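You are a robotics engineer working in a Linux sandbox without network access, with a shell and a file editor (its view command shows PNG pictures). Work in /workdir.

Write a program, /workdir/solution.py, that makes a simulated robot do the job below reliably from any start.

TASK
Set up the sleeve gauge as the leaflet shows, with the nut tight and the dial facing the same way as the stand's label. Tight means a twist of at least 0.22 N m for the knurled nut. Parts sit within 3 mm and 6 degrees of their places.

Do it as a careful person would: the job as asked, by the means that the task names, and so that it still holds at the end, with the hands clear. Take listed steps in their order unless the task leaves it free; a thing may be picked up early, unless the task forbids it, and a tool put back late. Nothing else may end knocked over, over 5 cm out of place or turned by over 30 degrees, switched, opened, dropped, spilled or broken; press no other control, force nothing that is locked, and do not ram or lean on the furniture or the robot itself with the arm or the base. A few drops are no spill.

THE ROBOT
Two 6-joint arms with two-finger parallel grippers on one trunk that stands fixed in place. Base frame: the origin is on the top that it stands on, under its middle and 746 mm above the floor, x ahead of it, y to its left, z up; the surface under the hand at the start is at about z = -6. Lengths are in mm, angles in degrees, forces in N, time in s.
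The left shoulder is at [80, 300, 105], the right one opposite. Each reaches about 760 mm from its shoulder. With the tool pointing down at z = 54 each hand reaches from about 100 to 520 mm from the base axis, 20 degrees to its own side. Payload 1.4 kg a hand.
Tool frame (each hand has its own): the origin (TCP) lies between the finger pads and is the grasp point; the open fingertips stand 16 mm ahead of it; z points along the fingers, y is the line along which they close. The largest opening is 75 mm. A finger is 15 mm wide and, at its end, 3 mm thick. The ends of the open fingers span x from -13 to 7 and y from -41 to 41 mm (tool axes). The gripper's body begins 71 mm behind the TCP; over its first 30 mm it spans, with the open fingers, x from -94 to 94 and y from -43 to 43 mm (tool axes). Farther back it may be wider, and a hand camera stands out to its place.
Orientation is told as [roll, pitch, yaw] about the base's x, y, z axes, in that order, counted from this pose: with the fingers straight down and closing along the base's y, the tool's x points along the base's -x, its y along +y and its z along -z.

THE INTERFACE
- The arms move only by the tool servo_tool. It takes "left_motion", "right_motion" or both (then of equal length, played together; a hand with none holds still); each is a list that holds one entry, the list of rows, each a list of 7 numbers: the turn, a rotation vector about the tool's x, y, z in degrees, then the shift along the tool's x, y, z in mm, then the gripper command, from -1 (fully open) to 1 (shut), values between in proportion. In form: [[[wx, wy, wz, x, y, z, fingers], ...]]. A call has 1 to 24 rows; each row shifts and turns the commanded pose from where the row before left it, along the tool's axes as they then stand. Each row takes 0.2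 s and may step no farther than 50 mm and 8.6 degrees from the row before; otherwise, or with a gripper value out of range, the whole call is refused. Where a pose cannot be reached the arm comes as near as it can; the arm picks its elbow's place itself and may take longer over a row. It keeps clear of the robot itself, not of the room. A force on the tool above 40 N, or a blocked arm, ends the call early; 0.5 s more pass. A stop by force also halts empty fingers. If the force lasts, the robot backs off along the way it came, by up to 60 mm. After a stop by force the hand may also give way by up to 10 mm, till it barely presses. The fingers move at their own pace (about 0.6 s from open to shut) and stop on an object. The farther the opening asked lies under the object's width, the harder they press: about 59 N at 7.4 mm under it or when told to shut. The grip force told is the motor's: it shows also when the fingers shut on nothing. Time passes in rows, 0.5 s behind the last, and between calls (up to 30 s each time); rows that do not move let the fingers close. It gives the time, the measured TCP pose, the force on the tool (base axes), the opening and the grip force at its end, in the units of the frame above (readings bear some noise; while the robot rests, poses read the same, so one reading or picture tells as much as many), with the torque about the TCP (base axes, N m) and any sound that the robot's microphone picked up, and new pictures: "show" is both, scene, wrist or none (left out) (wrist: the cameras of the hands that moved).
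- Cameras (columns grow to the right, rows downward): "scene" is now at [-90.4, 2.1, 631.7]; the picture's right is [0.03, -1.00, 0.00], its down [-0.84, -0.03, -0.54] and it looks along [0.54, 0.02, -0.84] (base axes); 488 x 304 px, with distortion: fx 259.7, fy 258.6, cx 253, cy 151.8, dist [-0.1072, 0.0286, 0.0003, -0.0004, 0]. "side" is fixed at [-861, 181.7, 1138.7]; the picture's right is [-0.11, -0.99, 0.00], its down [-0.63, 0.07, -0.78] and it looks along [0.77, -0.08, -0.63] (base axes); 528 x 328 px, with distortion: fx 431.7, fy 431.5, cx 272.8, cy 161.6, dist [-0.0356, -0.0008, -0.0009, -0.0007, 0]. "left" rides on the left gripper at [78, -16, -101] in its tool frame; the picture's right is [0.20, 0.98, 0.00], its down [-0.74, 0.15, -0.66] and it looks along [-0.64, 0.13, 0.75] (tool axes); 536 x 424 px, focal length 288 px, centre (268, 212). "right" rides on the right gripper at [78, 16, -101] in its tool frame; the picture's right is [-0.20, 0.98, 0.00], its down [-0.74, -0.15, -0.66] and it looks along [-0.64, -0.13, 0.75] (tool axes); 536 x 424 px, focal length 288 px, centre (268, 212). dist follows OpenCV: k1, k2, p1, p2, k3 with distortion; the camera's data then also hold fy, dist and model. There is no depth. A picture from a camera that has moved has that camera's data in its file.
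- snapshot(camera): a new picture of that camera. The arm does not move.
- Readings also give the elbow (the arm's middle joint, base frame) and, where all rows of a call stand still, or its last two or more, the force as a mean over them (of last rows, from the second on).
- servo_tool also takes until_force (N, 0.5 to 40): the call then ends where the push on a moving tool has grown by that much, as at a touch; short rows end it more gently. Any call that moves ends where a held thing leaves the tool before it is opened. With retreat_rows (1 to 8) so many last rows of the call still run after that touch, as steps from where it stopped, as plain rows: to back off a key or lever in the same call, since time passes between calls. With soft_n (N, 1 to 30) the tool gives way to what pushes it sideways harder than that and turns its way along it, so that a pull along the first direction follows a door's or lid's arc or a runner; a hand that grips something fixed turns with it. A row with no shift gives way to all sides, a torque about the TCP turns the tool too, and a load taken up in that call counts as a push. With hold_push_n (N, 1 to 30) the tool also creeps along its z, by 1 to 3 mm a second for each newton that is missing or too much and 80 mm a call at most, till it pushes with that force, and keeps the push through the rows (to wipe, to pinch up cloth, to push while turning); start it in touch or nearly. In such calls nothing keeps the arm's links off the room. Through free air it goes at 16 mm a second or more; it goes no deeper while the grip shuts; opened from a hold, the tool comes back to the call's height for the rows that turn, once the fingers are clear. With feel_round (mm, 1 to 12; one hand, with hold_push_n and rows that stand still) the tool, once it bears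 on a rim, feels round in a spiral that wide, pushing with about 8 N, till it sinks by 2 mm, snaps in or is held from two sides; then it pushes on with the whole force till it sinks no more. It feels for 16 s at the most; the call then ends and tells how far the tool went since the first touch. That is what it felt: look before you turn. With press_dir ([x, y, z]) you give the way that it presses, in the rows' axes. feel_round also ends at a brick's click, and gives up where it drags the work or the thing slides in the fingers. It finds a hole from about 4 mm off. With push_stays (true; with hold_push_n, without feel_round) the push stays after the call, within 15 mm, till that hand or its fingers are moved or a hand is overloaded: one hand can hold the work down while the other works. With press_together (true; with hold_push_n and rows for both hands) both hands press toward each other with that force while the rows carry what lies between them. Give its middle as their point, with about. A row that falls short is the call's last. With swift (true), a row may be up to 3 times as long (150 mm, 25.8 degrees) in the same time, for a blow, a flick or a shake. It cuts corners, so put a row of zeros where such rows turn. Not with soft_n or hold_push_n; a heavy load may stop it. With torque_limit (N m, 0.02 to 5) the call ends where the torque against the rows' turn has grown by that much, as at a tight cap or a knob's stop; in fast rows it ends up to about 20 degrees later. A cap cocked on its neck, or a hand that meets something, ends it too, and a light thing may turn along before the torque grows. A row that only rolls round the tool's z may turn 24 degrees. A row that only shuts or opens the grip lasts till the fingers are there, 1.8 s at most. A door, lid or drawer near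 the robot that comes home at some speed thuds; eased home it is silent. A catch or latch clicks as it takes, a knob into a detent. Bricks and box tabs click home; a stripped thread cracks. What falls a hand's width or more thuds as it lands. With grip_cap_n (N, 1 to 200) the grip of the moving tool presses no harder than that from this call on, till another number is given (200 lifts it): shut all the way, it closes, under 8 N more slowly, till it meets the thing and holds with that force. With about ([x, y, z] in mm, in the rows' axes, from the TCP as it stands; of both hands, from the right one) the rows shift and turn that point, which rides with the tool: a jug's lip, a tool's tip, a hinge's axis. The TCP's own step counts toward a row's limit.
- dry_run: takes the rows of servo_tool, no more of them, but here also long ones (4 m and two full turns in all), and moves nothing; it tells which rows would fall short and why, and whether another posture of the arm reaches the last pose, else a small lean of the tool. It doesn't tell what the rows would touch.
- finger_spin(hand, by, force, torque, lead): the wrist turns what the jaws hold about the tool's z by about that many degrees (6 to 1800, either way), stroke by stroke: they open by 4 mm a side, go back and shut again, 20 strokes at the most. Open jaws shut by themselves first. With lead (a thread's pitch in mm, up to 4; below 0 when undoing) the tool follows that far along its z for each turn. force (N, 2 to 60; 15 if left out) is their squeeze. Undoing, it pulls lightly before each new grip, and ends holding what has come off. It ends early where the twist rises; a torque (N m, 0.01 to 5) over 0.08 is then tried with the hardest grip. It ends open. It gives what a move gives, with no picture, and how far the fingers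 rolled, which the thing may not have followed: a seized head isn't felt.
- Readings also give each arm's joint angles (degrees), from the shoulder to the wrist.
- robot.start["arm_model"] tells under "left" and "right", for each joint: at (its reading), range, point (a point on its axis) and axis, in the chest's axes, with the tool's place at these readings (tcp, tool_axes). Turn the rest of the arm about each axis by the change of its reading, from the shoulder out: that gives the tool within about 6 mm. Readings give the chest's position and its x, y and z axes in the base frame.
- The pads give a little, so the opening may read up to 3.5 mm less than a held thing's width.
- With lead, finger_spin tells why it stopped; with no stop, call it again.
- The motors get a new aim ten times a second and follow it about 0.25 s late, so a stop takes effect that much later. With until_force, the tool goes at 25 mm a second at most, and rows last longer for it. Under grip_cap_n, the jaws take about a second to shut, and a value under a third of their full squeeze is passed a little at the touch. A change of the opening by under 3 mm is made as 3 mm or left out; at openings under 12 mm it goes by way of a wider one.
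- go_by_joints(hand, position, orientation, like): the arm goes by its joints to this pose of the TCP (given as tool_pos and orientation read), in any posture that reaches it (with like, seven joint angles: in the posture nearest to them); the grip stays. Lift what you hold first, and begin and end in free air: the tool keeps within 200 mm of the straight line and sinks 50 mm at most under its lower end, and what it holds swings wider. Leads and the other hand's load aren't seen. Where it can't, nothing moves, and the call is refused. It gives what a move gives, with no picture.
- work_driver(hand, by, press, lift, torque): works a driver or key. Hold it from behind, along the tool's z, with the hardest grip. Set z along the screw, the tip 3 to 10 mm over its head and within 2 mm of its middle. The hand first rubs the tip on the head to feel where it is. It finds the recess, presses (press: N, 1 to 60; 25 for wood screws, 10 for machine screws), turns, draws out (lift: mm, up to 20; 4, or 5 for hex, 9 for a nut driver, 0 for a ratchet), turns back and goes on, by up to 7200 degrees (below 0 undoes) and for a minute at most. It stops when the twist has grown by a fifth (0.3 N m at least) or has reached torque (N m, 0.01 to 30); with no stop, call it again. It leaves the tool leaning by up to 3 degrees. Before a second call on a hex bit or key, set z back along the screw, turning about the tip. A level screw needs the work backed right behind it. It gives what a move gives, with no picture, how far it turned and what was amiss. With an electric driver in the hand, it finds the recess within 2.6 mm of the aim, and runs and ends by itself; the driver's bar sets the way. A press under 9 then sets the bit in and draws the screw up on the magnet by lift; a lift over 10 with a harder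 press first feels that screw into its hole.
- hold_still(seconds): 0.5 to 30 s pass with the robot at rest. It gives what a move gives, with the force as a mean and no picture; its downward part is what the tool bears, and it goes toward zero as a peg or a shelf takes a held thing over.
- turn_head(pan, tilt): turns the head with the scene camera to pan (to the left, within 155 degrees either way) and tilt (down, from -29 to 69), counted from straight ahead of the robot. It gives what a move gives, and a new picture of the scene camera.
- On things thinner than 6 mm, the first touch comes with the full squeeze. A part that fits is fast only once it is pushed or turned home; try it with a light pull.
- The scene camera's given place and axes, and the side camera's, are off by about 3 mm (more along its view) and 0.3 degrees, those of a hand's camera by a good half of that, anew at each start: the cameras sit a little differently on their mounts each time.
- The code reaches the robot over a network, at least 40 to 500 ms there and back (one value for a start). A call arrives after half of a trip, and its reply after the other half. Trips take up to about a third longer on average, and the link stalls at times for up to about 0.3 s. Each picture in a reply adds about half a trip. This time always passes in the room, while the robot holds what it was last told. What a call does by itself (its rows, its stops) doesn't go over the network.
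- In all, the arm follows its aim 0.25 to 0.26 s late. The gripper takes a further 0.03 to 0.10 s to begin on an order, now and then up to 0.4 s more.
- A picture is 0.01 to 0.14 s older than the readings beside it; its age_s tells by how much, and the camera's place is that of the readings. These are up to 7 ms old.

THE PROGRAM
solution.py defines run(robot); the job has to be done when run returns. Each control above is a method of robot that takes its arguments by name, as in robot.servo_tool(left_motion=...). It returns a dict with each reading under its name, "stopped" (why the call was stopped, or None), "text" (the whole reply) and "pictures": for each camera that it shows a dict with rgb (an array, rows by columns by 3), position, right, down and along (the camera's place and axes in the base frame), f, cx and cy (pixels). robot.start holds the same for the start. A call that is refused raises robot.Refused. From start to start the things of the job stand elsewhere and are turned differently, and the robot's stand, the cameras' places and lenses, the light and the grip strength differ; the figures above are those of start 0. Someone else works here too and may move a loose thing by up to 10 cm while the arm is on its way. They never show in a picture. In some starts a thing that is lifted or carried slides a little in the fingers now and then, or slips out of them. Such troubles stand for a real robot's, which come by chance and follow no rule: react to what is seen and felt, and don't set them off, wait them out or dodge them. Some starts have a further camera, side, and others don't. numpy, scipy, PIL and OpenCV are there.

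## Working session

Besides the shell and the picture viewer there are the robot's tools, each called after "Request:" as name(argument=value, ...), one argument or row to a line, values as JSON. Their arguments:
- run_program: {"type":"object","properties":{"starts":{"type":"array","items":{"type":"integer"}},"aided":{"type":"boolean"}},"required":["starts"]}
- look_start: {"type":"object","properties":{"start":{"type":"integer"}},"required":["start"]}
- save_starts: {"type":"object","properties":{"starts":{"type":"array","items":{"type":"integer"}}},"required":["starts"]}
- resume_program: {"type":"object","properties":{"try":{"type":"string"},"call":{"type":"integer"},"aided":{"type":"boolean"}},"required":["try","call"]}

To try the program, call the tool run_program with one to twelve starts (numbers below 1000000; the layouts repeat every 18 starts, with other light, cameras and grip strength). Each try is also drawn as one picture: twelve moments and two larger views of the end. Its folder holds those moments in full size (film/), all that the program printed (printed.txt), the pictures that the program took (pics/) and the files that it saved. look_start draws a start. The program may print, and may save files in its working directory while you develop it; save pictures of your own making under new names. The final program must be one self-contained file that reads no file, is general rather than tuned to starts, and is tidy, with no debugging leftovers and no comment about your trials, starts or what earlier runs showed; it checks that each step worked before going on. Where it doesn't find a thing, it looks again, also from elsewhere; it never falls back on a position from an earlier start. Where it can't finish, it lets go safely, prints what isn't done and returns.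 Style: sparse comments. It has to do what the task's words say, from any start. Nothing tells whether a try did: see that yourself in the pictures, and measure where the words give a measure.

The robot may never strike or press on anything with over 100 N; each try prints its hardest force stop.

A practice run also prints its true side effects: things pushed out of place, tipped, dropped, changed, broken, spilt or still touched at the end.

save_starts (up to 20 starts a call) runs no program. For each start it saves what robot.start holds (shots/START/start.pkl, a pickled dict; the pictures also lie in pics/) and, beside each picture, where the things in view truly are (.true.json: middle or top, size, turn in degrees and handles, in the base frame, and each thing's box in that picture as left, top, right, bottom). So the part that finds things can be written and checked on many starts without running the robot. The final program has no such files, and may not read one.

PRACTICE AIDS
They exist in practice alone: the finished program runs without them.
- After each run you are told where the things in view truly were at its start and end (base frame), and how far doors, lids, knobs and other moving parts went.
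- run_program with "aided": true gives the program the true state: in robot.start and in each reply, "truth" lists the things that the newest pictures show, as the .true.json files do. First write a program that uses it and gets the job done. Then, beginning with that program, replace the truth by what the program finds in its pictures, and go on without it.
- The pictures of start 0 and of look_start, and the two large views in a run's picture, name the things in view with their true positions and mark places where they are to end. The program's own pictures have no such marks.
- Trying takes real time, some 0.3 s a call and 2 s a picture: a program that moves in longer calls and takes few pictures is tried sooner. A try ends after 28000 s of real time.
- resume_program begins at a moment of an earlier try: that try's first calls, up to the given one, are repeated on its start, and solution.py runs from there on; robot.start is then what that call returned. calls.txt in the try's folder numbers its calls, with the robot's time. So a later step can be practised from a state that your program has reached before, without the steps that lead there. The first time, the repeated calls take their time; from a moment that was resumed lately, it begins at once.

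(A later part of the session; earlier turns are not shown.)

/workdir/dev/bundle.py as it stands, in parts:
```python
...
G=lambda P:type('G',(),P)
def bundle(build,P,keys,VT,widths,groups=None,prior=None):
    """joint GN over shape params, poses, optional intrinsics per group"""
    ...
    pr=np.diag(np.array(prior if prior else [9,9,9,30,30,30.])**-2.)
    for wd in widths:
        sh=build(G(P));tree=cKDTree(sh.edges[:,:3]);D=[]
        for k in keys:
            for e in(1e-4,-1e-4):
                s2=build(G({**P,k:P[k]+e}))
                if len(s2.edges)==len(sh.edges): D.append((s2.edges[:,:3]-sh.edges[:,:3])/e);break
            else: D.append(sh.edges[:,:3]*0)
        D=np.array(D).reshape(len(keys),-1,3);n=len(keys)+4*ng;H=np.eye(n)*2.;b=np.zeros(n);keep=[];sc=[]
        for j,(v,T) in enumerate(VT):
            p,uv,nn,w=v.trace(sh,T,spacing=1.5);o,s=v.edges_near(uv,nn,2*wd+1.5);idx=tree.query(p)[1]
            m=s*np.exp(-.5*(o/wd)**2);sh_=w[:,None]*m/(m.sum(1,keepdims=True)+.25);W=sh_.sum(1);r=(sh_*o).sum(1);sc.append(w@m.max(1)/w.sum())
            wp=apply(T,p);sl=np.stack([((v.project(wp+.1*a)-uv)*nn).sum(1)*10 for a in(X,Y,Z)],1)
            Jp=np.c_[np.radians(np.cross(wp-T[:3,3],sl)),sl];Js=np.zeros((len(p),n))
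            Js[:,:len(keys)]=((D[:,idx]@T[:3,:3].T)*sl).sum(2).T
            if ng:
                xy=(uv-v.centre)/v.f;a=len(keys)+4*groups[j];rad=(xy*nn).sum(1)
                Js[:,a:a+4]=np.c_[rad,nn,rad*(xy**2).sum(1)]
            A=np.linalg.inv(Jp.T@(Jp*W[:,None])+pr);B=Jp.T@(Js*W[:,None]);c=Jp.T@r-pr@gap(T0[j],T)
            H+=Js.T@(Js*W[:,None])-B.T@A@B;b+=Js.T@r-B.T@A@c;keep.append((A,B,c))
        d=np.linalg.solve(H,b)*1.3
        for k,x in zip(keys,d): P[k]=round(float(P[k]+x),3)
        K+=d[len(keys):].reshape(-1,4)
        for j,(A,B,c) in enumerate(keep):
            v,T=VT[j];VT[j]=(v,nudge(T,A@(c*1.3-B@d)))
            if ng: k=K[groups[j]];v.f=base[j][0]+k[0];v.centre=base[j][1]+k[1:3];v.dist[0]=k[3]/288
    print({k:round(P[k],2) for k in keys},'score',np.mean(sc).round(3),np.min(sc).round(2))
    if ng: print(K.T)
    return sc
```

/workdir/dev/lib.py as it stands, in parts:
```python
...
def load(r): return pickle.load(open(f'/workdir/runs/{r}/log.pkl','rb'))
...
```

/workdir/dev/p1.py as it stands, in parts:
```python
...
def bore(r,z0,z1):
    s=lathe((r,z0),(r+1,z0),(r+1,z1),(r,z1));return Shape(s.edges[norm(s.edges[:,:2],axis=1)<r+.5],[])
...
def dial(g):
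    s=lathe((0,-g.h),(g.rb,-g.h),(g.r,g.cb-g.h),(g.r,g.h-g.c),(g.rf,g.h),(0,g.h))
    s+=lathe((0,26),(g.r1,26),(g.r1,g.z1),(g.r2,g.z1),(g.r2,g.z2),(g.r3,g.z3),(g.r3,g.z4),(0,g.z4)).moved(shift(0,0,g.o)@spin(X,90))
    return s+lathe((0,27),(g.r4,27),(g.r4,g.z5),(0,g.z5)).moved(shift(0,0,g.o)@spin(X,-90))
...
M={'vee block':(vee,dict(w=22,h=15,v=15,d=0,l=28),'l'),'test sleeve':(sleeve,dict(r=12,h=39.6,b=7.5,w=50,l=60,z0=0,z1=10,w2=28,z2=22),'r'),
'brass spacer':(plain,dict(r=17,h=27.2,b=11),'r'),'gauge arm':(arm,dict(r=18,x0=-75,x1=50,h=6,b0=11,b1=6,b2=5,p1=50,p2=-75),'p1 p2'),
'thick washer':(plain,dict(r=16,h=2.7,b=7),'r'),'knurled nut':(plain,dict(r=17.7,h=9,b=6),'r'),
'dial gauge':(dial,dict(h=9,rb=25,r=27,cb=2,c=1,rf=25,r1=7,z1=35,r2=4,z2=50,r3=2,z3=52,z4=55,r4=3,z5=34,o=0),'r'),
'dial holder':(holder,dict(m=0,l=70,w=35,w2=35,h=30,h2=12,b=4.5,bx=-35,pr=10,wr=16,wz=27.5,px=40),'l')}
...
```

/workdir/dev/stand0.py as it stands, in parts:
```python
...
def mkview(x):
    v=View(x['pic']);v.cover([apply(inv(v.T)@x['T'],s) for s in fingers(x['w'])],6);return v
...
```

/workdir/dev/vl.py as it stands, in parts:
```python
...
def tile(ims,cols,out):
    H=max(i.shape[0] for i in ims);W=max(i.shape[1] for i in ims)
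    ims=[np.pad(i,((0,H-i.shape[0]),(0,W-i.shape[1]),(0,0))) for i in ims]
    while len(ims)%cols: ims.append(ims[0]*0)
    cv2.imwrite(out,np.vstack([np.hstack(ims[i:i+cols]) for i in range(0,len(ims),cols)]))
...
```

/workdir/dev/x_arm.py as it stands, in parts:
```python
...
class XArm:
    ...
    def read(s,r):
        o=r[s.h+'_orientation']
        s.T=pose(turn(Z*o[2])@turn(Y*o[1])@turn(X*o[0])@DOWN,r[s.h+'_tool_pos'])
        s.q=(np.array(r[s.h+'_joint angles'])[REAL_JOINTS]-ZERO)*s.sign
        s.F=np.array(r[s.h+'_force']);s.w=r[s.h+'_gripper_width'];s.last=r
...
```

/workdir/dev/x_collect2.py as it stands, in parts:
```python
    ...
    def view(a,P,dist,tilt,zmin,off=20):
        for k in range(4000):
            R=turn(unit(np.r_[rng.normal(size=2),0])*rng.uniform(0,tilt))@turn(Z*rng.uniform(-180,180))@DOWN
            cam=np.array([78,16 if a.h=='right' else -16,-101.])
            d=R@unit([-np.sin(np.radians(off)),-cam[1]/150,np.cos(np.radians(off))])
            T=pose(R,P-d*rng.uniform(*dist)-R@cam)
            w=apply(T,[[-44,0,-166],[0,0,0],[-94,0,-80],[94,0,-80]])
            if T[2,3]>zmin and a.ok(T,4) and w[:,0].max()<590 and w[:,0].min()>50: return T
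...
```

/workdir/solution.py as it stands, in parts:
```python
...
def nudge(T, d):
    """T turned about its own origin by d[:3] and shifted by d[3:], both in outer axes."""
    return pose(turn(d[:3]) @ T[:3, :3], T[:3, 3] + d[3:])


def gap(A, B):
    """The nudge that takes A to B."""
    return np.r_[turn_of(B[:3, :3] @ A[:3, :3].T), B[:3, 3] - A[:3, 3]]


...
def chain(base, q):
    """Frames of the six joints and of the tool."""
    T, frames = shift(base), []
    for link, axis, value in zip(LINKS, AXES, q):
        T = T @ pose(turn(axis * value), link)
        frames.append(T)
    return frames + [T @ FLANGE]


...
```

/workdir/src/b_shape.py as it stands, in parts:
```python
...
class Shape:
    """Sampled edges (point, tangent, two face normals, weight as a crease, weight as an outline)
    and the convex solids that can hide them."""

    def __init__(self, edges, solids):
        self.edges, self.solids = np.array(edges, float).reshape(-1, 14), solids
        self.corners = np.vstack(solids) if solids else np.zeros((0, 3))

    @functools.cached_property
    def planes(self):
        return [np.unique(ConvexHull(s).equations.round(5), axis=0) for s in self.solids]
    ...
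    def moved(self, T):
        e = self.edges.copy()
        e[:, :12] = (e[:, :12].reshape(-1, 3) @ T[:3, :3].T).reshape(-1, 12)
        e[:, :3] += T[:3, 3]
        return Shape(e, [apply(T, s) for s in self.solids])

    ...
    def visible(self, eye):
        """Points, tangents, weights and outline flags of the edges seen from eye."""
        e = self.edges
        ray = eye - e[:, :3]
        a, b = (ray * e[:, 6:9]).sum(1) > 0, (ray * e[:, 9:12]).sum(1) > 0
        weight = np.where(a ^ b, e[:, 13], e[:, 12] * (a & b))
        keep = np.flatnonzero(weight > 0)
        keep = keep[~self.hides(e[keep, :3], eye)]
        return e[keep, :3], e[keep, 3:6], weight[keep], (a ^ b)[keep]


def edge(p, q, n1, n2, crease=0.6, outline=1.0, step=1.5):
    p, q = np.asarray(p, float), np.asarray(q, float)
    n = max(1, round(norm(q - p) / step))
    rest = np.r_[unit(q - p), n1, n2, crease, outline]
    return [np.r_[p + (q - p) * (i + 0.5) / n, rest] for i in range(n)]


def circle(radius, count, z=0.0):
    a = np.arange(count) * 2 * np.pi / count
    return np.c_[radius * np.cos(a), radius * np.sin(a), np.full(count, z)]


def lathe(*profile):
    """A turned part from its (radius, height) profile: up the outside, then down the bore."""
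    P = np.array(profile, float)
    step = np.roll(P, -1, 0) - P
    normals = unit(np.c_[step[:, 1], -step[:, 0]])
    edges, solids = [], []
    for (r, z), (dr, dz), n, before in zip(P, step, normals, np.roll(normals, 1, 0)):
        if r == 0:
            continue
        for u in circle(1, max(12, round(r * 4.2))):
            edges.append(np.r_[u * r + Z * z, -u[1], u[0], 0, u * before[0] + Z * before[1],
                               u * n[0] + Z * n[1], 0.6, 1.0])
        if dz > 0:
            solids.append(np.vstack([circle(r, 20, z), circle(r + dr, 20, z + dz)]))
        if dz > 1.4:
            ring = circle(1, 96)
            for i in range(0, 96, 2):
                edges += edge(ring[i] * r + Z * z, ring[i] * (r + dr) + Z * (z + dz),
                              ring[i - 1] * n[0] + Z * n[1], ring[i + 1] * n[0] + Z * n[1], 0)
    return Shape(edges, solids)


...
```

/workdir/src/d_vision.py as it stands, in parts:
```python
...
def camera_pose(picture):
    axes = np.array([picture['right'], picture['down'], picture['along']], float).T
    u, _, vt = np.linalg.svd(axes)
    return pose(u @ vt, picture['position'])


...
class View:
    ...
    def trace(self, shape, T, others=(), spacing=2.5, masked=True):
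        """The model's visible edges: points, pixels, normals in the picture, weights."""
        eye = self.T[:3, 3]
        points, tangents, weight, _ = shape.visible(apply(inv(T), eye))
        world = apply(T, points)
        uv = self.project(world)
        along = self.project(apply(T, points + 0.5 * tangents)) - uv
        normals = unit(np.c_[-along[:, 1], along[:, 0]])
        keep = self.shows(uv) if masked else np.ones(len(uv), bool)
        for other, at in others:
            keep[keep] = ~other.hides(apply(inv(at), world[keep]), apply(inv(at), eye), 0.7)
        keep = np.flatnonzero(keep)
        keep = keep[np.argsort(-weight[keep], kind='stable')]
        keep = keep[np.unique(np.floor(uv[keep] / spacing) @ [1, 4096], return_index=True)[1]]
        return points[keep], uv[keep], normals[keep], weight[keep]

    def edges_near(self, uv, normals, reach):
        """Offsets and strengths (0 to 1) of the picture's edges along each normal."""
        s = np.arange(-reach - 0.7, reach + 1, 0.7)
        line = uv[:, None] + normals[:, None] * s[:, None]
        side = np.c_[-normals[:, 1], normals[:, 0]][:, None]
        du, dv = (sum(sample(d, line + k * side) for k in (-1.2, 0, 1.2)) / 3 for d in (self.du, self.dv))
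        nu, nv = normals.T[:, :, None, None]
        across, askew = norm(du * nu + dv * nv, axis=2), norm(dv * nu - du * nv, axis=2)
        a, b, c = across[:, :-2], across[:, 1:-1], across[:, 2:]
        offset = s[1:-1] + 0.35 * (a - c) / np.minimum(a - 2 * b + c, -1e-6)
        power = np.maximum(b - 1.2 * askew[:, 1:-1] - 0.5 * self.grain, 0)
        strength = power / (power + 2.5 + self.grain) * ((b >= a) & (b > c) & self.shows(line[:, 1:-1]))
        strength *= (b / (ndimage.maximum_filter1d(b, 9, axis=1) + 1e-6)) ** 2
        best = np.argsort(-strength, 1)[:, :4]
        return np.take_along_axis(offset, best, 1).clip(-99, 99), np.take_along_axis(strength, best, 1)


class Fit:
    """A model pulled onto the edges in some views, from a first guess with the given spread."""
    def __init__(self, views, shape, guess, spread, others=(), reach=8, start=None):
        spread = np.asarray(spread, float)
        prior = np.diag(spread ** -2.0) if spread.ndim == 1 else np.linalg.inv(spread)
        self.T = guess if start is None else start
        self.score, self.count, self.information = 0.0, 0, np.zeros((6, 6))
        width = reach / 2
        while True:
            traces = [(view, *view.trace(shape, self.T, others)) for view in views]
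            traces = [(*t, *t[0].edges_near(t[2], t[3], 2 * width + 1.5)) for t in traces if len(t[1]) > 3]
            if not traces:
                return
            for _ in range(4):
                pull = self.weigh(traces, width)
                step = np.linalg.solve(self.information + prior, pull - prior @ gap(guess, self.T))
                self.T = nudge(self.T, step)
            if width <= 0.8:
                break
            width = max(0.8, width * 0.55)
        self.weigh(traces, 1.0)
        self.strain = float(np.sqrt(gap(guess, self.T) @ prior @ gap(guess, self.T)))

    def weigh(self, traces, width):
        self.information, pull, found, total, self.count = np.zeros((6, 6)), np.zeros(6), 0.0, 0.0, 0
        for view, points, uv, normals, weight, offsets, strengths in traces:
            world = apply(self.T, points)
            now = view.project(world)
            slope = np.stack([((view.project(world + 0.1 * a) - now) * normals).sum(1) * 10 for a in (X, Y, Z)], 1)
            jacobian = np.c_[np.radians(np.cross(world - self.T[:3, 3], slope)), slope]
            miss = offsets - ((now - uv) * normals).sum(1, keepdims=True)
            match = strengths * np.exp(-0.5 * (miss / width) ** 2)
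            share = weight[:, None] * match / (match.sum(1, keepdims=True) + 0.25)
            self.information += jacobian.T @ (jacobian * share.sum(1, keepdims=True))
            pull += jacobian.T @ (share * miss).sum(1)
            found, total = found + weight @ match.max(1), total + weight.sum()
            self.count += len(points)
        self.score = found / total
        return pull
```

View /workdir/v/a.png

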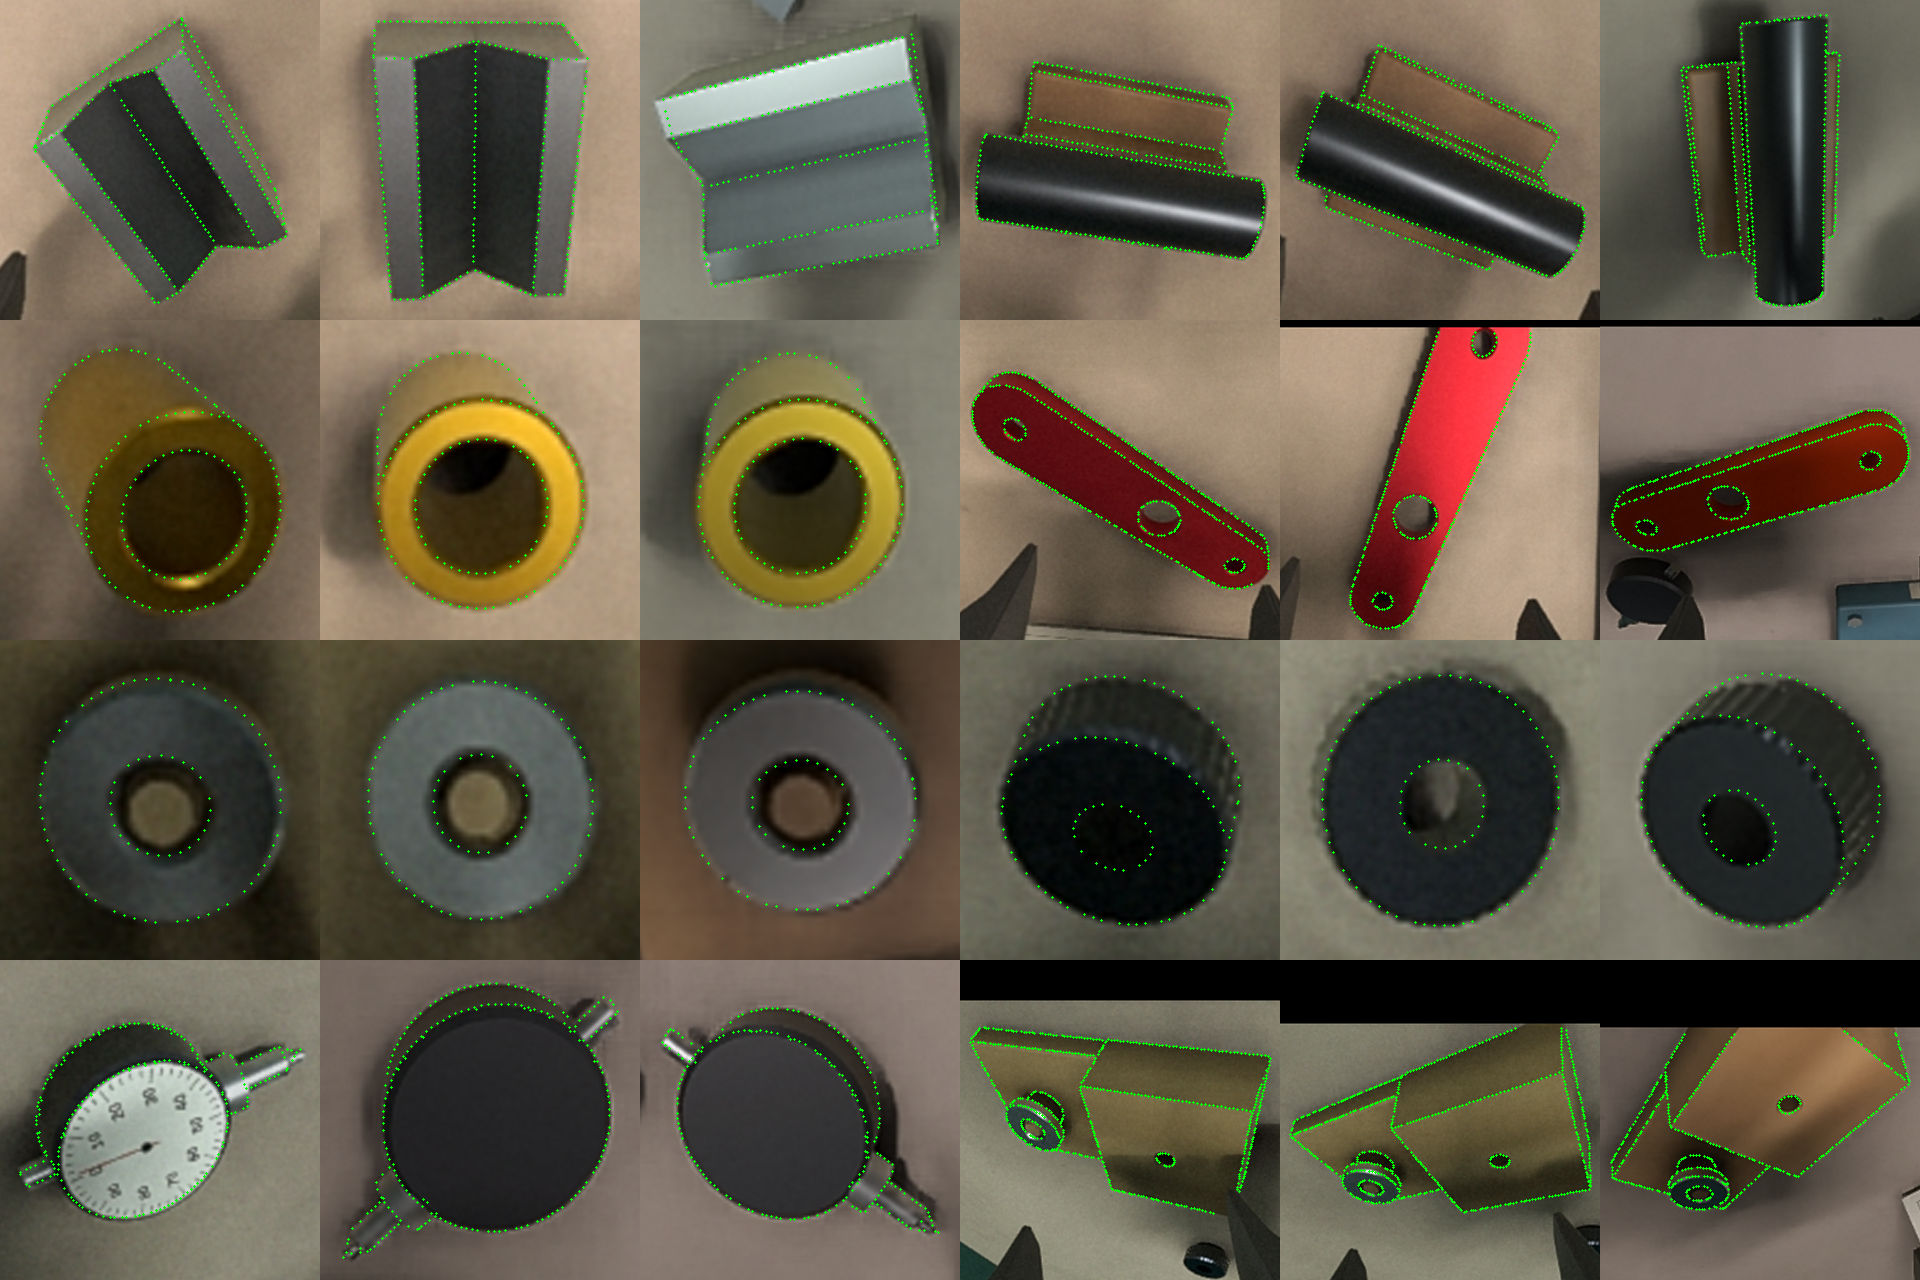

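```bash
cd /workdir && cat > src/a_geom.py <<'E'
"""Sets up the sleeve gauge: vee block, sleeve, spacer, arm, washer, nut, dial.

Parts are found and measured by fitting edge models to the hand cameras' pictures, and the same
sightings calibrate the arms. World frame: the base's, with z = 0 on the table. Units: mm, degrees.
"""
import functools
import itertools

import cv2
import numpy as np
from scipy import ndimage
from scipy.spatial import ConvexHull

X, Y, Z = np.eye(3)
DOWN = np.diag([-1.0, 1.0, -1.0])
norm = np.linalg.norm


class Setback(Exception):
    """A step went wrong and may be tried again."""


# ---------------------------------------------------------------- geometry

def unit(v):
    v = np.asarray(v, float)
    return v / (norm(v, axis=-1, keepdims=True) + 1e-12)


def turn(degrees):
    return cv2.Rodrigues(np.radians(np.asarray(degrees, float)))[0]


def turn_of(R):
    return np.degrees(cv2.Rodrigues(np.ascontiguousarray(R[:3, :3]))[0].ravel())


def pose(R=np.eye(3), p=(0, 0, 0)):
    T = np.zeros(np.broadcast_shapes(np.shape(R)[:-2], np.shape(p)[:-1]) + (4, 4))
    T[..., :3, :3], T[..., :3, 3], T[..., 3, 3] = R, p, 1
    return T


def shift(x, y, z):
    return pose(p=(x, y, z))


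def up(height):
    return pose(p=np.multiply.outer(height, Z))


def spin(axis, degrees):
    a, K = np.radians(degrees)[..., None, None], np.cross(np.eye(3), axis)
    return pose(np.eye(3) + np.sin(a) * K + (1 - np.cos(a)) * (K @ K))


def flat(p, yaw):
    return pose(p=p) @ spin(Z, yaw)


def inv(T):
    return np.linalg.inv(T)


def apply(T, points):
    return np.asarray(points, float) @ T[..., :3, :3].swapaxes(-1, -2) + (
        T[:3, 3] if T.ndim == 2 else T[..., None, :3, 3])


def heading(v):
    return np.degrees(np.arctan2(v[..., 1], v[..., 0]))


def angle(a, b):
    return np.degrees(np.arccos(np.clip((unit(a) * unit(b)).sum(-1), -1, 1)))


def nudge(T, d):
    """T turned about its own origin by d[:3] and shifted by d[3:], both in outer axes."""
    return pose(turn(d[:3]) @ T[:3, :3], T[:3, 3] + d[3:])


def gap(A, B):
    """The nudge that takes A to B."""
    return np.r_[turn_of(B[:3, :3] @ A[:3, :3].T), B[:3, 3] - A[:3, 3]]


def every(degrees):
    return np.arange(0, 360, degrees)


# -------------------------------------------------------------- kinematics

LINKS = np.array([[0, 0, 0], [20, 0, 0], [0, 0, 264], [245, 0, 60], [0, 0, -74], [0, 0, 0]], float)
AXES = np.array([Z, Y, Y, Y, X, Z])
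FLANGE = pose(DOWN, (-44, 0, -166.3))
ZERO = np.array([0, 0, 90, 90, 90, 0.0])
REAL_JOINTS = [0, 1, 3, 4, 5, 6]


def chain(base, q):
    """Frames of the six joints and of the tool."""
    frames = [base]
    for link, axis, value in zip(LINKS, AXES, np.moveaxis(np.asarray(q, float), -1, 0)):
        T = spin(axis, value)
        T[..., :3, 3] = link
        frames.append(frames[-1] @ T)
    return frames[1:] + [frames[-1] @ FLANGE]


def joints_for(base, T):
    """Joint angles, elbow up, for tool poses; NaN where they are too far."""
    W = inv(base) @ T @ inv(FLANGE)
    w = W[..., :3, 3]
    q1 = heading(w)
    R = spin(Z, -q1) @ W
    pitch = np.arctan2(R[..., 0, 2], R[..., 2, 2])
    q5 = -np.arcsin(np.clip(R[..., 1, 2], -1, 1))
    q6 = np.arctan2(R[..., 1, 0], R[..., 1, 1])
    upper, fore, wrist = norm(LINKS[2:5], axis=1)
    x = np.hypot(w[..., 0], w[..., 1]) - LINKS[1, 0] + wrist * np.sin(pitch)
    z = w[..., 2] + wrist * np.cos(pitch)
    c = (x * x + z * z - upper ** 2 - fore ** 2) / (2 * upper * fore)
    bend = np.arccos(np.where(abs(c) < 1, c, np.nan))
    q2 = np.arctan2(x, z) - np.arctan2(fore * np.sin(bend), upper + fore * c)
    q3 = bend - np.arctan2(LINKS[3, 0], LINKS[3, 2])
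    return np.stack([q1, *np.degrees([q2, q3, pitch - q2 - q3, q5, q6])], -1)
E
python - <<'E'
import re
s=open('/workdir/src/b_shape.py').read()
s=s.replace('''    """Sampled edges (point, tangent, two face normals, weight as a crease, weight as an outline)
    and the convex solids that can hide them."""''','''    """Sampled edges and the convex solids that can hide them. An edge holds its point, its tangent,
    the normals of the faces to its right and left, its weights as a crease and as an outline, and
    the two faces' tones (-1 black, 1 white, 0 unknown)."""''').replace('reshape(-1, 14)','reshape(-1, 16)')
s=s.replace('''"""Points, tangents, weights and outline flags of the edges seen from eye."""''','''"""Points, tangents, weights and expected contrasts of the edges seen from eye."""''')
s=s.replace("weight[keep], (a ^ b)[keep]","weight[keep], (a * e[:, 14] - b * e[:, 15])[keep]")
s=s.replace("def edge(p, q, n1, n2, crease=0.6, outline=1.0, step=1.5):","def edge(p, q, right, left, crease=0.6, tone=0):").replace("norm(q - p) / step","norm(q - p) / 1.5")
s=s.replace('''    rest = np.r_[unit(q - p), n1, n2, crease, outline]
    return [np.r_[p + (q - p) * (i + 0.5) / n, rest] for i in range(n)]''','''    rest = np.r_[unit(q - p), right, left, crease, 1, tone, tone]
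    return list(np.c_[p + np.outer((np.arange(n) + 0.5) / n, q - p), np.tile(rest, (n, 1))])''')
a=s.index('def lathe');b=s.index('def box')
s=s[:a]+'''def lathe(*profile, tones=0):
    """A turned part from its (radius, height) profile: up the outside, then down the bore."""
    P = np.array(profile, float)
    step = np.roll(P, -1, 0) - P
    normals, tones = unit(np.c_[step[:, 1], -step[:, 0]]), np.broadcast_to(tones, len(P))
    edges, solids = [], []
    for k in np.flatnonzero(P[:, 0]):
        (r, z), (dr, dz), before, n = P[k], step[k], normals[k - 1], normals[k]
        for u in circle(1, max(12, round(r * 4.2))):
            edges.append(np.r_[u * r + Z * z, -u[1], u[0], 0, u * before[0] + Z * before[1],
                               u * n[0] + Z * n[1], 0.6, 1, tones[k - 1], tones[k]])
        if dz > 0:
            solids.append(np.vstack([circle(r, 20, z), circle(r + dr, 20, z + dz)]))
        if dz > 1.4:
            ring = circle(1, 96)
            for i in range(0, 96, 2):
                edges += edge(ring[i] * r + Z * z, ring[i] * (r + dr) + Z * (z + dz),
                              ring[i + 1] * n[0] + Z * n[1], ring[i - 1] * n[0] + Z * n[1], 0, tones[k])
    return Shape(edges, solids)


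def tube(bore, radius, z0, z1, tones=0):
    return lathe((bore, z0), (radius, z0), (radius, z1), (bore, z1), tones=tones)


def hole(x, radius, z0, z1):
    edges = tube(radius, radius + 1, z0, z1).edges
    return Shape(edges[norm(edges[:, :2], axis=1) < radius + 0.5], []).moved(shift(x, 0, 0))


def prism(outline, z0, z1, pieces=None):
    """An anticlockwise outline drawn up from z0 to z1; pieces lists its convex parts."""
    P = np.c_[np.array(outline, float)[:, :2], np.zeros(len(outline))]
    Q = np.roll(P, -1, 0)
    normals = unit(np.cross(Q - P, Z))
    edges = []
    for p, q, n, before in zip(P, Q, normals, np.roll(normals, 1, 0)):
        edges += edge(p + Z * z0, q + Z * z0, -Z, n) + edge(p + Z * z1, q + Z * z1, n, Z)
        edges += edge(p + Z * z0, p + Z * z1, n, before, 0.6 * (n @ before < 0.85))
    pieces = pieces or [list(range(len(P)))]
    return Shape(edges, [np.vstack([P[i] + Z * z0, P[i] + Z * z1]) for i in pieces])


'''+s[b:]
open('/workdir/src/b_shape.py','w').write(s)
s=open('/workdir/src/d_vision.py').read()
s=s.replace("points, pixels, normals in the picture, weights.","points, pixels, normals in the picture, weights, contrasts.").replace("points, tangents, weight, _ = shape","points, tangents, weight, contrast = shape").replace("normals[keep], weight[keep]\n","normals[keep], weight[keep], contrast[keep]\n")
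s=s.replace("def edges_near(self, uv, normals, reach):","def edges_near(self, uv, normals, contrast, reach):")
s=s.replace('''        across, askew = norm(du * nu + dv * nv, axis=2), norm(dv * nu - du * nv, axis=2)
''','''        rise = du * nu + dv * nv
        across = norm(rise, axis=2) * (rise[..., 0] * contrast[:, None] >= 0)
        askew = norm(dv * nu - du * nv, axis=2)
''')
s=s.replace("edges_near(t[2], t[3], 2","edges_near(t[2], t[3], t[5], 2").replace("normals, weight, offsets, strengths in traces","normals, weight, _, offsets, strengths in traces")
open('/workdir/src/d_vision.py','w').write(s)
s=open('/workdir/dev/bundle.py').read()
s=s.replace("p,uv,nn,w=v.trace(sh,T,spacing=1.5);o,s=v.edges_near(uv,nn,","p,uv,nn,w,ct=v.trace(sh,T,spacing=1.5);o,s=v.edges_near(uv,nn,ct,")
open('/workdir/dev/bundle.py','w').write(s)
E
cat > src/e_rig.py <<'E'


# ------------------------------------------------------------- calibration

class Linkage:
    """One arm's kinematics with the errors that its readings do not show."""

    OFFSET, SAG, PLAY, LEAN, HEIGHT, MOUNT = slice(0, 6), slice(6, 12), 12, slice(13, 15), 15, slice(16, 22)
    SPREAD = np.r_[1.5, 1, 1.5, 2, 2, 2, 0.01, 0.05, 0.1, 0.3, 0.3, 0.1, 0.1, 0.3, 0.3, 7, 0.25, 0.25, 0.25, 2, 2, 2]

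    def __init__(self, hand, start):
        model = start['arm_model'][hand]
        self.hand, self.out = hand, 1 if hand == 'left' else -1
        self.base = pose(p=np.r_[model['point'][0][:2], 0] + start['chest position'])
        self.sign = np.array([-self.out, 1, 1, 1, self.out, self.out])
        self.limits = np.sort((np.array(model['range'])[REAL_JOINTS].T - ZERO) * self.sign, 0)
        self.mount = inv(self.reported(start)) @ camera_pose(start['pictures'][hand])
        self.expected, self.spread = np.zeros(len(self.SPREAD)), self.SPREAD.copy()
        self.expected[[self.PLAY, self.HEIGHT]] = -0.1, 4
        self.error = self.expected.copy()

    def reported(self, reply):
        roll, pitch, yaw = reply[f'{self.hand}_orientation']
        return pose(turn(Z * yaw) @ turn(Y * pitch) @ turn(X * roll) @ DOWN, reply[f'{self.hand}_tool_pos'])

    @property
    def footing(self):
        return nudge(self.base, np.r_[self.error[self.LEAN], 0, 0, 0, self.error[self.HEIGHT]])

    @property
    def camera(self):
        return nudge(self.mount, self.error[self.MOUNT])

    def levers(self, q):
        """The hand's lever about each joint, in decimetres."""
        *joints, tool = chain(self.base, q)
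        hand = (tool @ [-44, 0, -90, 1])[..., :3]
        return np.stack([np.cross(hand - F[..., :3, 3], F[..., :3, :3] @ axis)[..., 2]
                         for F, axis in zip(joints, AXES)], -1) / 100

    def slack(self, q, side):
        return self.error[self.OFFSET] + self.error[self.SAG] * self.levers(q) + np.eye(6)[0] * side * self.error[self.PLAY]

    def frames(self, q, side=0):
        return chain(self.footing, q + self.slack(q, side))

    def joints(self, tool, side=0):
        q = joints_for(self.footing, tool)
        return q - self.slack(q - self.error[self.OFFSET], side)

    def room(self, q):
        """Degrees left to the nearest joint limit."""
        return np.nan_to_num(np.minimum(q - self.limits[0], self.limits[1] - q).min(-1), nan=-99)

    def influence(self, frames, levers, side, point):
        """How each error nudges a pose at this point that rides with the camera."""
        def about(axes, origins):
            return np.c_[axes, np.radians(np.cross(axes, point - origins))].T
        tool = frames[-1]
        joints = about([F[:3, :3] @ axis for F, axis in zip(frames, AXES)], np.array(frames)[:6, :3, 3])
        return np.c_[joints, joints * levers, joints[:, 0] * side, about([X, Y], self.base[:3, 3]), np.eye(6)[5],
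                     about(tool[:3, :3].T, (tool @ self.mount)[:3, 3]), np.r_[np.zeros((3, 3)), tool[:3, :3]]]


class Landmark:
    """Something that rests at a known height and tilt; its place and heading are estimated."""

    def __init__(self, T):
        self.T = T


class Calibration:
    """Estimates the arms' errors and the landmarks' places from all sightings so far."""

    FREE = np.eye(6)[:, 2:5]
    NOISE = np.diag([0.2, 0.2, 0.12, 0.35, 0.35, 0.35]) ** 2

    def __init__(self, arms):
        self.arms, self.sightings = arms, []

    def add(self, view, landmark, fit):
        ray = fit.T[:3, 3] - view.T[:3, 3]
        information = fit.information + np.eye(6) * 1e-4
        spread = 2 * inv(information) + self.NOISE + np.outer(*[np.r_[0, 0, 0, ray * 0.004]] * 2)
        self.sightings.append((view.arm, view.q, view.side, view.arm.levers(view.q), landmark,
                               inv(view.T) @ fit.T, inv(spread)))

    def solve(self, rounds=2):
        marks = list(dict.fromkeys(s[4] for s in self.sightings))
        n = len(Linkage.SPREAD)
        slots = {arm: n * i + np.arange(n) for i, arm in enumerate(self.arms)}
        slots.update({mark: 2 * n + 3 * i + np.arange(3) for i, mark in enumerate(marks)})
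        for _ in range(rounds):
            H = np.diag(np.concatenate([arm.spread ** -2.0 for arm in self.arms] + [[0.01, 1e-4, 1e-4]] * len(marks)))
            pull = np.zeros(len(H))
            pull[:2 * n] = np.concatenate([(arm.expected - arm.error) / arm.spread ** 2 for arm in self.arms])
            heights = [Linkage.HEIGHT, n + Linkage.HEIGHT]
            H[np.ix_(heights, heights)] += [[1e4, -1e4], [-1e4, 1e4]]
            for arm, q, side, levers, mark, local, weight in self.sightings:
                frames = arm.frames(q, side)
                seen = frames[-1] @ arm.camera @ local
                miss = gap(seen, mark.T)
                J = np.c_[arm.influence(frames, levers, side, seen[:3, 3]), -self.FREE]
                JW = J.T @ weight / np.sqrt(1 + miss @ weight @ miss / 12)
                slot = np.r_[slots[arm], slots[mark]]
                H[np.ix_(slot, slot)] += JW @ J
                pull[slot] += JW @ miss
            step = np.linalg.solve(H, pull)
            for arm in self.arms:
                arm.error += step[slots[arm]]
            for mark in marks:
                mark.T = nudge(mark.T, self.FREE @ step[slots[mark]])
E
cat > dev/p3.py <<'E'
from p1 import *
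pp,PP=pickle.load(open('dev/pp2.pkl','rb'));st=pickle.load(open('dev/st2.pkl','rb'))
out={}
for r in('005_start17','005_start8','004_start0','004_start10'):
    l,t=load(r);s0=pickle.load(open(f'shots/{r.split("start")[1]}/start.pkl','rb'));A={h:Linkage(h,s0) for h in('left','right')};C=Calibration(list(A.values()))
    V={};marks={}
    for i,x in enumerate(l):
        v=V[i]=mkview(x);v.arm=a=A[x['h']];v.q=joints_for(a.base,x['T']);v.side=np.sign(joints_for(a.base,x['cmd'])-v.q)[0];v.tag=x['tag']
    for rr,i,T,I in st:
        if rr==r: C.add(V[i],marks.setdefault('stand',Landmark(flat([*T[:2,3],20],heading(T[:3,0])))),type('F',(),dict(T=T,information=I)))
    for (rr,i),(n,T) in pp.items():
        if rr!=r: continue
        f=Fit([V[i]],M[n][0](G(PP[n])),T,[9,9,3,30,30,30],reach=1.5)
        z={'vee block':15,'test sleeve':0,'brass spacer':27.5,'gauge arm':6,'thick washer':27.5,'knurled nut':10.5,'dial gauge':9,'dial holder':0}[n]
        R=flat([*T[:2,3],z],heading(T[:3,0]))@spin(X,180*(T[2,2]<0))
        if n in('test sleeve','thick washer','knurled nut','dial gauge','brass spacer'):
            ray=np.r_[0,0,0,unit(T[:3,3]-V[i].T[:3,3])];f.information=inv(inv(f.information+1e-4*np.eye(6))+400*np.outer(ray,ray)+np.diag([25,25,0,0,0,0]))
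        if n=='test sleeve': f.T=f.T@up(29);R=R@up(29)
        C.add(V[i],marks.setdefault(n,Landmark(R)),f)
    t0=time.time();C.solve(12);print(r,'time',(time.time()-t0)/12,'table',t['dial holder']['foot_top_z'][0] if t else None)
    for a in A.values(): print('  ',a.error)
    for n,m in marks.items():
        res=[];sc=[]
        for arm,q,side,_,mk,loc,w in C.sightings:
            if mk is m: c=arm.frames(q,side)[-1]@arm.camera;res.append(gap(m.T,c@loc));sc.append(norm(m.T[:3,3]-c[:3,3])/norm(loc[:3,3]))
        print('  ',n.ljust(13),m.T[:2,3]-(t[n]['centre'][:2] if n in t else 0),'mean',np.mean(res,0),'sd',np.std(res,0),'scale',np.mean(sc).round(4),np.std(sc).round(4))
    out[r]=({i:v.arm.frames(v.q,v.side)[-1]@v.arm.camera for i,v in V.items()},{n:m.T for n,m in marks.items()})
pickle.dump(out,open('dev/pp3.pkl','wb'))
E
export OMP_NUM_THREADS=1; python dev/p3.py
```

```text
005_start17 time 0.04233155647913615 table -3.0
   [ 1.33  0.59 -0.07  2.92  0.56 -1.32  0.   -0.04 -0.    0.44  0.22  0.   -0.05  0.04 -0.23  0.93 -0.1  -0.02  0.04  2.05 -0.78 -1.12]
   [ 1.6  -0.08 -0.14 -0.62 -0.61  0.04  0.    0.03  0.01  0.17  0.36 -0.   -0.07 -0.36 -0.46  0.93  0.19  0.05  0.03 -1.98 -1.11  0.48]
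   stand         [328.46   4.16] mean [-0.08  0.08  0.   -0.13  0.12  1.25] sd [0.16 0.09 0.11 0.47 0.52 0.56] scale 1.0052 0.0024
   vee block     [-5.17  1.13] mean [-0.03  0.56 -0.12  0.15 -0.49 -1.15] sd [0.41 0.24 0.17 0.51 0.6  0.19] scale 0.9934 0.0007
   test sleeve   [-12.47  10.77] mean [ 0.58 -0.26 -0.24  2.03  0.17 -9.35] sd [0.8  1.16 0.6  2.18 3.94 1.44] scale 0.9474 0.0043
   brass spacer  [-9.42  7.75] mean [ 0.04  0.56 -5.16  3.72 -0.34 -8.14] sd [0.52 0.58 2.84 2.82 2.29 1.26] scale 0.9571 0.011
   gauge arm     [ 0.47 22.14] mean [-0.4   0.2  -0.03  0.99 -0.32 -0.65] sd [0.61 0.92 0.23 2.29 0.71 1.25] scale 0.9951 0.0059
   thick washer  [3.55 6.41] mean [-0.77 -0.21 -3.01  0.67 -0.16 -4.09] sd [3.28 2.2  4.04 1.18 1.15 2.03] scale 0.9783 0.0107
   knurled nut   [2.4  9.98] mean [-0.92  0.64 -2.06  0.93 -0.27 -1.82] sd [3.48 3.45 4.4  1.59 0.77 1.91] scale 0.9906 0.0122
   dial gauge    [ 1.3  -8.15] mean [  0.67   3.    33.4    4.84  -1.01 -11.35] sd [ 2.64  2.54 69.02  0.95  2.24  1.1 ] scale 0.9419 0.0035
   dial holder   [2.36 6.72] mean [-0.17 -0.08 -0.01  0.28 -0.19 -0.51] sd [0.16 0.39 0.12 0.45 0.2  0.16] scale 0.9968 0.0011
005_start8 time 0.04221045970916748 table -4.0
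   [ 1.41  0.07 -0.25 -2.18 -0.08  1.83  0.    0.03  0.04  0.08  0.04 -0.   -0.02  0.32 -0.17  4.07 -0.35  0.24  0.03  0.12 -1.82 -4.06]
   [ 0.7   0.17 -0.15 -4.02 -0.92 -0.95  0.    0.09 -0.04  0.33  0.19 -0.   -0.09 -0.17 -0.68  4.07 -0.19  0.08  0.05  0.69 -1.05 -0.92]
   stand         [314.22  56.04] mean [-0.05  0.16 -0.03  0.15  0.04  0.93] sd [0.22 0.17 0.14 1.02 0.73 1.32] scale 1.0033 0.0068
   vee block     [12.46 -1.29] mean [-2.47 -0.99 -0.11  0.32 -0.87 -2.45] sd [3.77 1.96 0.41 0.8  1.16 2.73] scale 0.988 0.0129
   test sleeve   [8.52 2.5 ] mean [ 0.84  0.27  0.    1.3  -0.52 -7.74] sd [0.89 0.33 0.21 2.22 2.97 2.07] scale 0.9568 0.0053
   brass spacer  [11.26  4.07] mean [-0.16  0.71  3.87  1.8   1.31 -8.26] sd [0.54 0.6  4.34 3.14 1.52 1.39] scale 0.961 0.0093
   gauge arm     [22.47 -8.12] mean [ 0.95 -2.   -0.14  0.57  0.08 -0.36] sd [1.77 4.28 0.1  0.9  0.29 2.07] scale 0.9982 0.0095
   thick washer  [17.85  3.2 ] mean [ 0.66 -1.96  2.1   4.65 -0.4  -8.47] sd [1.97 1.11 3.44 3.88 2.31 4.22] scale 0.9568 0.0225
   knurled nut   [16.67 -0.63] mean [-1.12 -1.21 -3.13 -0.06  0.15 -0.06] sd [1.44 1.07 2.29 0.76 1.25 1.88] scale 1.0009 0.0107
   dial gauge    [8.51 8.4 ] mean [ 0.57 -1.11  0.08  2.1   1.81 -7.27] sd [1.8  1.84 0.59 3.28 3.39 0.54] scale 0.9605 0.0069
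   dial holder   [16.59  3.82] mean [-0.32  0.18 -0.05  0.15 -0.05 -0.31] sd [0.25 0.18 0.1  0.82 0.29 0.8 ] scale 0.9983 0.004
004_start0 time 0.030646284421284992 table -6.0
   [ 0.41  0.35  0.08 -1.43  2.05 -0.18  0.   -0.03  0.06  0.46  0.02  0.   -0.09  0.46 -0.5   7.61 -0.15  0.02 -0.02  0.3   0.78  0.67]
   [ 1.82  0.32 -0.28 -4.4  -1.55  2.28  0.   -0.02  0.05  0.27  0.08 -0.   -0.11 -0.26 -0.42  7.61  0.19 -0.01 -0.06 -0.62  0.76 -2.04]
   stand         [311.75  65.82] mean [ 0.01  0.02  0.    0.09  0.06 -0.03] sd [0.13 0.12 0.12 0.5  0.41 0.56] scale 0.9997 0.0024
004_start10 time 0.03221613168716431 table -6.0
   [ 0.05 -0.01  0.12 -0.31  2.34  1.82  0.   -0.    0.03  0.27  0.09 -0.   -0.06  0.36 -0.27  5.36 -0.14  0.09 -0.01 -0.46 -0.43  0.26]
   [ 0.57  0.41 -0.36 -1.38 -0.69 -0.73  0.   -0.01  0.04  0.3   0.14 -0.   -0.14 -0.55 -0.51  5.36  0.14  0.2  -0.01  1.33  0.77 -2.11]
   stand         [311.82   2.12] mean [ 0.    0.02  0.    0.05  0.02 -0.02] sd [0.1  0.14 0.11 0.35 0.33 0.44] scale 0.9998 0.0018
```

```bash
cd /workdir && cat > dev/p4.py <<'E'
from p1 import *
pp,PP=pickle.load(open('dev/pp2.pkl','rb'));L={r:load(r)[0] for r in('005_start17','005_start8')}
def retone(v,gam):
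    lin=(v.rgb+8)**gam;wide=cv2.GaussianBlur(v.rgb.mean(2),(0,0),6)+8
    r,g,b=np.moveaxis(lin,2,0);gain=(8*wide**-.5/(gam*wide**(gam-1)))[...,None]
    t=np.dstack([cv2.GaussianBlur(c,(0,0),s) for c,s in [((r+2*g+b)/4,.6),(1.3*(r-g),.9),(1.3*((r+g)/2-b),.9)]])
    v.du=cv2.Scharr(t,-1,1,0,scale=1/32)*gain;v.dv=cv2.Scharr(t,-1,0,1,scale=1/32)*gain;return v
n='test sleeve'
for r in L:
  for gam in(.5,1,1.5,2.2):
    P=dict(r=12,h=40,b=7.5,w=50,l=60,z0=0,z1=8.5,w2=24,z2=22)
    VT=[]
    for (rr,i),(m,T) in pp.items():
        if m==n and rr==r:
            v=retone(mkview(L[r][i]),gam);T=nudge(T,np.r_[0,0,0,(v.T[:3,3]-T[:3,3])*.036]);VT.append((v,T))
    print(r,gam,end=' ');bundle(sleeve,P,'r b w l z0 z1'.split(),VT,[1.5,1.2,1,1,.8,.8,.8],prior=[3,3,1,10,10,10])
E
export OMP_NUM_THREADS=1; python dev/p4.py
```

```text
005_start17 0.5 {'r': 11.51, 'b': 9.4, 'w': 49.85, 'l': 59.92, 'z0': 0.25, 'z1': 9.15} score 0.561 0.49
005_start17 1 {'r': 11.53, 'b': 10.65, 'w': 49.63, 'l': 59.77, 'z0': -0.12, 'z1': 9.06} score 0.552 0.47
005_start17 1.5 {'r': 11.54, 'b': 11.27, 'w': 49.44, 'l': 59.74, 'z0': -0.5, 'z1': 8.87} score 0.547 0.48
005_start17 2.2 {'r': 11.55, 'b': 11.52, 'w': 49.1, 'l': 59.55, 'z0': -0.9, 'z1': 8.58} score 0.551 0.51
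005_start8 0.5 {'r': 11.62, 'b': 7.14, 'w': 50.1, 'l': 60.07, 'z0': 0.35, 'z1': 9.16} score 0.607 0.55
005_start8 1 {'r': 11.66, 'b': 7.48, 'w': 49.86, 'l': 59.92, 'z0': 0.13, 'z1': 9.11} score 0.597 0.55
005_start8 1.5 {'r': 11.69, 'b': 7.67, 'w': 49.47, 'l': 59.83, 'z0': -0.09, 'z1': 8.99} score 0.586 0.54
005_start8 2.2 {'r': 11.71, 'b': 7.89, 'w': 48.98, 'l': 59.68, 'z0': -0.34, 'z1': 8.79} score 0.581 0.53
```

```bash
cd /workdir && cat > dev/p5.py <<'E'
from p1 import *
pp,PP=pickle.load(open('dev/pp2.pkl','rb'));cal=pickle.load(open('dev/pp3.pkl','rb'));L={r:load(r)[0] for r in('005_start17','005_start8')}
def dial(g):
    s=lathe((0,g.z0),(g.rb,g.z0),(g.r,g.zb),(g.r,g.h),(g.rf,g.hf),(0,g.hf),tones=(-1,-1,-1,-1,1,0))
    s+=lathe((0,26),(g.r1,26),(g.r1,g.z1),(g.r2,g.z1),(g.r2,g.z2),(g.r3,g.z3),(g.r3,g.z4),(0,g.z4)).moved(shift(0,0,g.o)@spin(X,90))
    return s+lathe((0,27),(g.r4,27),(g.r4,g.z5),(0,g.z5)).moved(shift(0,0,g.o)@spin(X,-90))
tb=lambda g:tube(g.b,g.r,g.z0,g.z1)
M={'dial gauge':(dial,dict(z0=-9,zb=-7.5,h=8.5,hf=9,rb=24.5,r=26.5,rf=24.5,r1=7.5,z1=33,r2=3.7,z2=48,r3=1.7,z3=50,z4=55,r4=2.5,z5=35,o=0),'o hf z0'),
'knurled nut':(tb,dict(b=6.2,r=17.5,z0=-7,z1=9),''),'thick washer':(tb,dict(b=6.6,r=15.5,z0=-2,z1=2.7),'z0'),'brass spacer':(tb,dict(b=10.5,r=16.35,z0=-27,z1=27),'')}
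ims=[]
for n,(b,P,fix) in M.items():
    ks=[k for k,(m,T) in pp.items() if m==n and k!=('005_start17',42)];VT=[]
    for r,i in ks:
        v=mkview(L[r][i]);T=cal[r][0][i]@inv(v.T)@pp[r,i][1];v.T=cal[r][0][i];c=cal[r][1][n][:3,3].copy();c[2]={'dial gauge':9,'knurled nut':9,'thick washer':25,'brass spacer':27.5}[n]
        T=flat(c,heading(T[:3,0]))@spin(X,180*(T[2,2]<0));VT.append((v,T))
    print(n);bundle(b,P,[],VT,[4,3,2],prior=[.2,.2,1,.3,.3,.3]);bundle(b,P,[k for k in P if k not in fix.split()],VT,[1.5,1.5,1.2,1,1,.8,.8],prior=[.1,.1,1,.15,.15,.15])
    sh=b(G(P))
    for v,T in VT[1::4] if n!='dial gauge' else VT[:9]:
        u=v.trace(sh,T)[1];c=(u.min(0)+u.max(0))/2;r=(u.max(0)-u.min(0)).max()/2+8;s=160/r
        im=cv2.warpAffine(v.rgb[:,:,::-1].astype(np.uint8),np.array([[s,0,160-s*c[0]],[0,s,160-s*c[1]]]),(320,320),flags=cv2.INTER_CUBIC)
        for p in u: cv2.circle(im,tuple(np.rint((p-c)*s+160).astype(int)),1,(0,255,0),-1)
        ims.append(im)
tile(ims,6,'v/a.png')
E
sed -i 's/D=np.array(D).reshape(len(keys),-1,3)/D=np.array(D).reshape(len(keys),len(sh.edges),3)/; s/K+=d\[len(keys):\].reshape(-1,4)/K+=d[len(keys):].reshape(ng,4)/' dev/bundle.py
export OMP_NUM_THREADS=1; python dev/p5.py
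```

```text
dial gauge
{} score 0.613 0.54
{'zb': -6.86, 'h': 8.25, 'rb': 24.98, 'r': 26.7, 'rf': 24.62, 'r1': 7.94, 'z1': 32.82, 'r2': 3.45, 'z2': 47.73, 'r3': 1.27, 'z3': 49.01, 'z4': 53.95, 'r4': 1.19, 'z5': 35.52} score 0.556 0.49
knurled nut
{} score 0.673 0.56
{'b': 6.25, 'r': 17.66, 'z0': -4.79, 'z1': 8.36} score 0.573 0.46
thick washer
{} score 0.693 0.62
{'b': 6.57, 'r': 15.52, 'z1': 2.03} score 0.54 0.49
brass spacer
{} score 0.764 0.7
{'b': 10.48, 'r': 16.31, 'z0': -27.14, 'z1': 26.8} score 0.66 0.62
```

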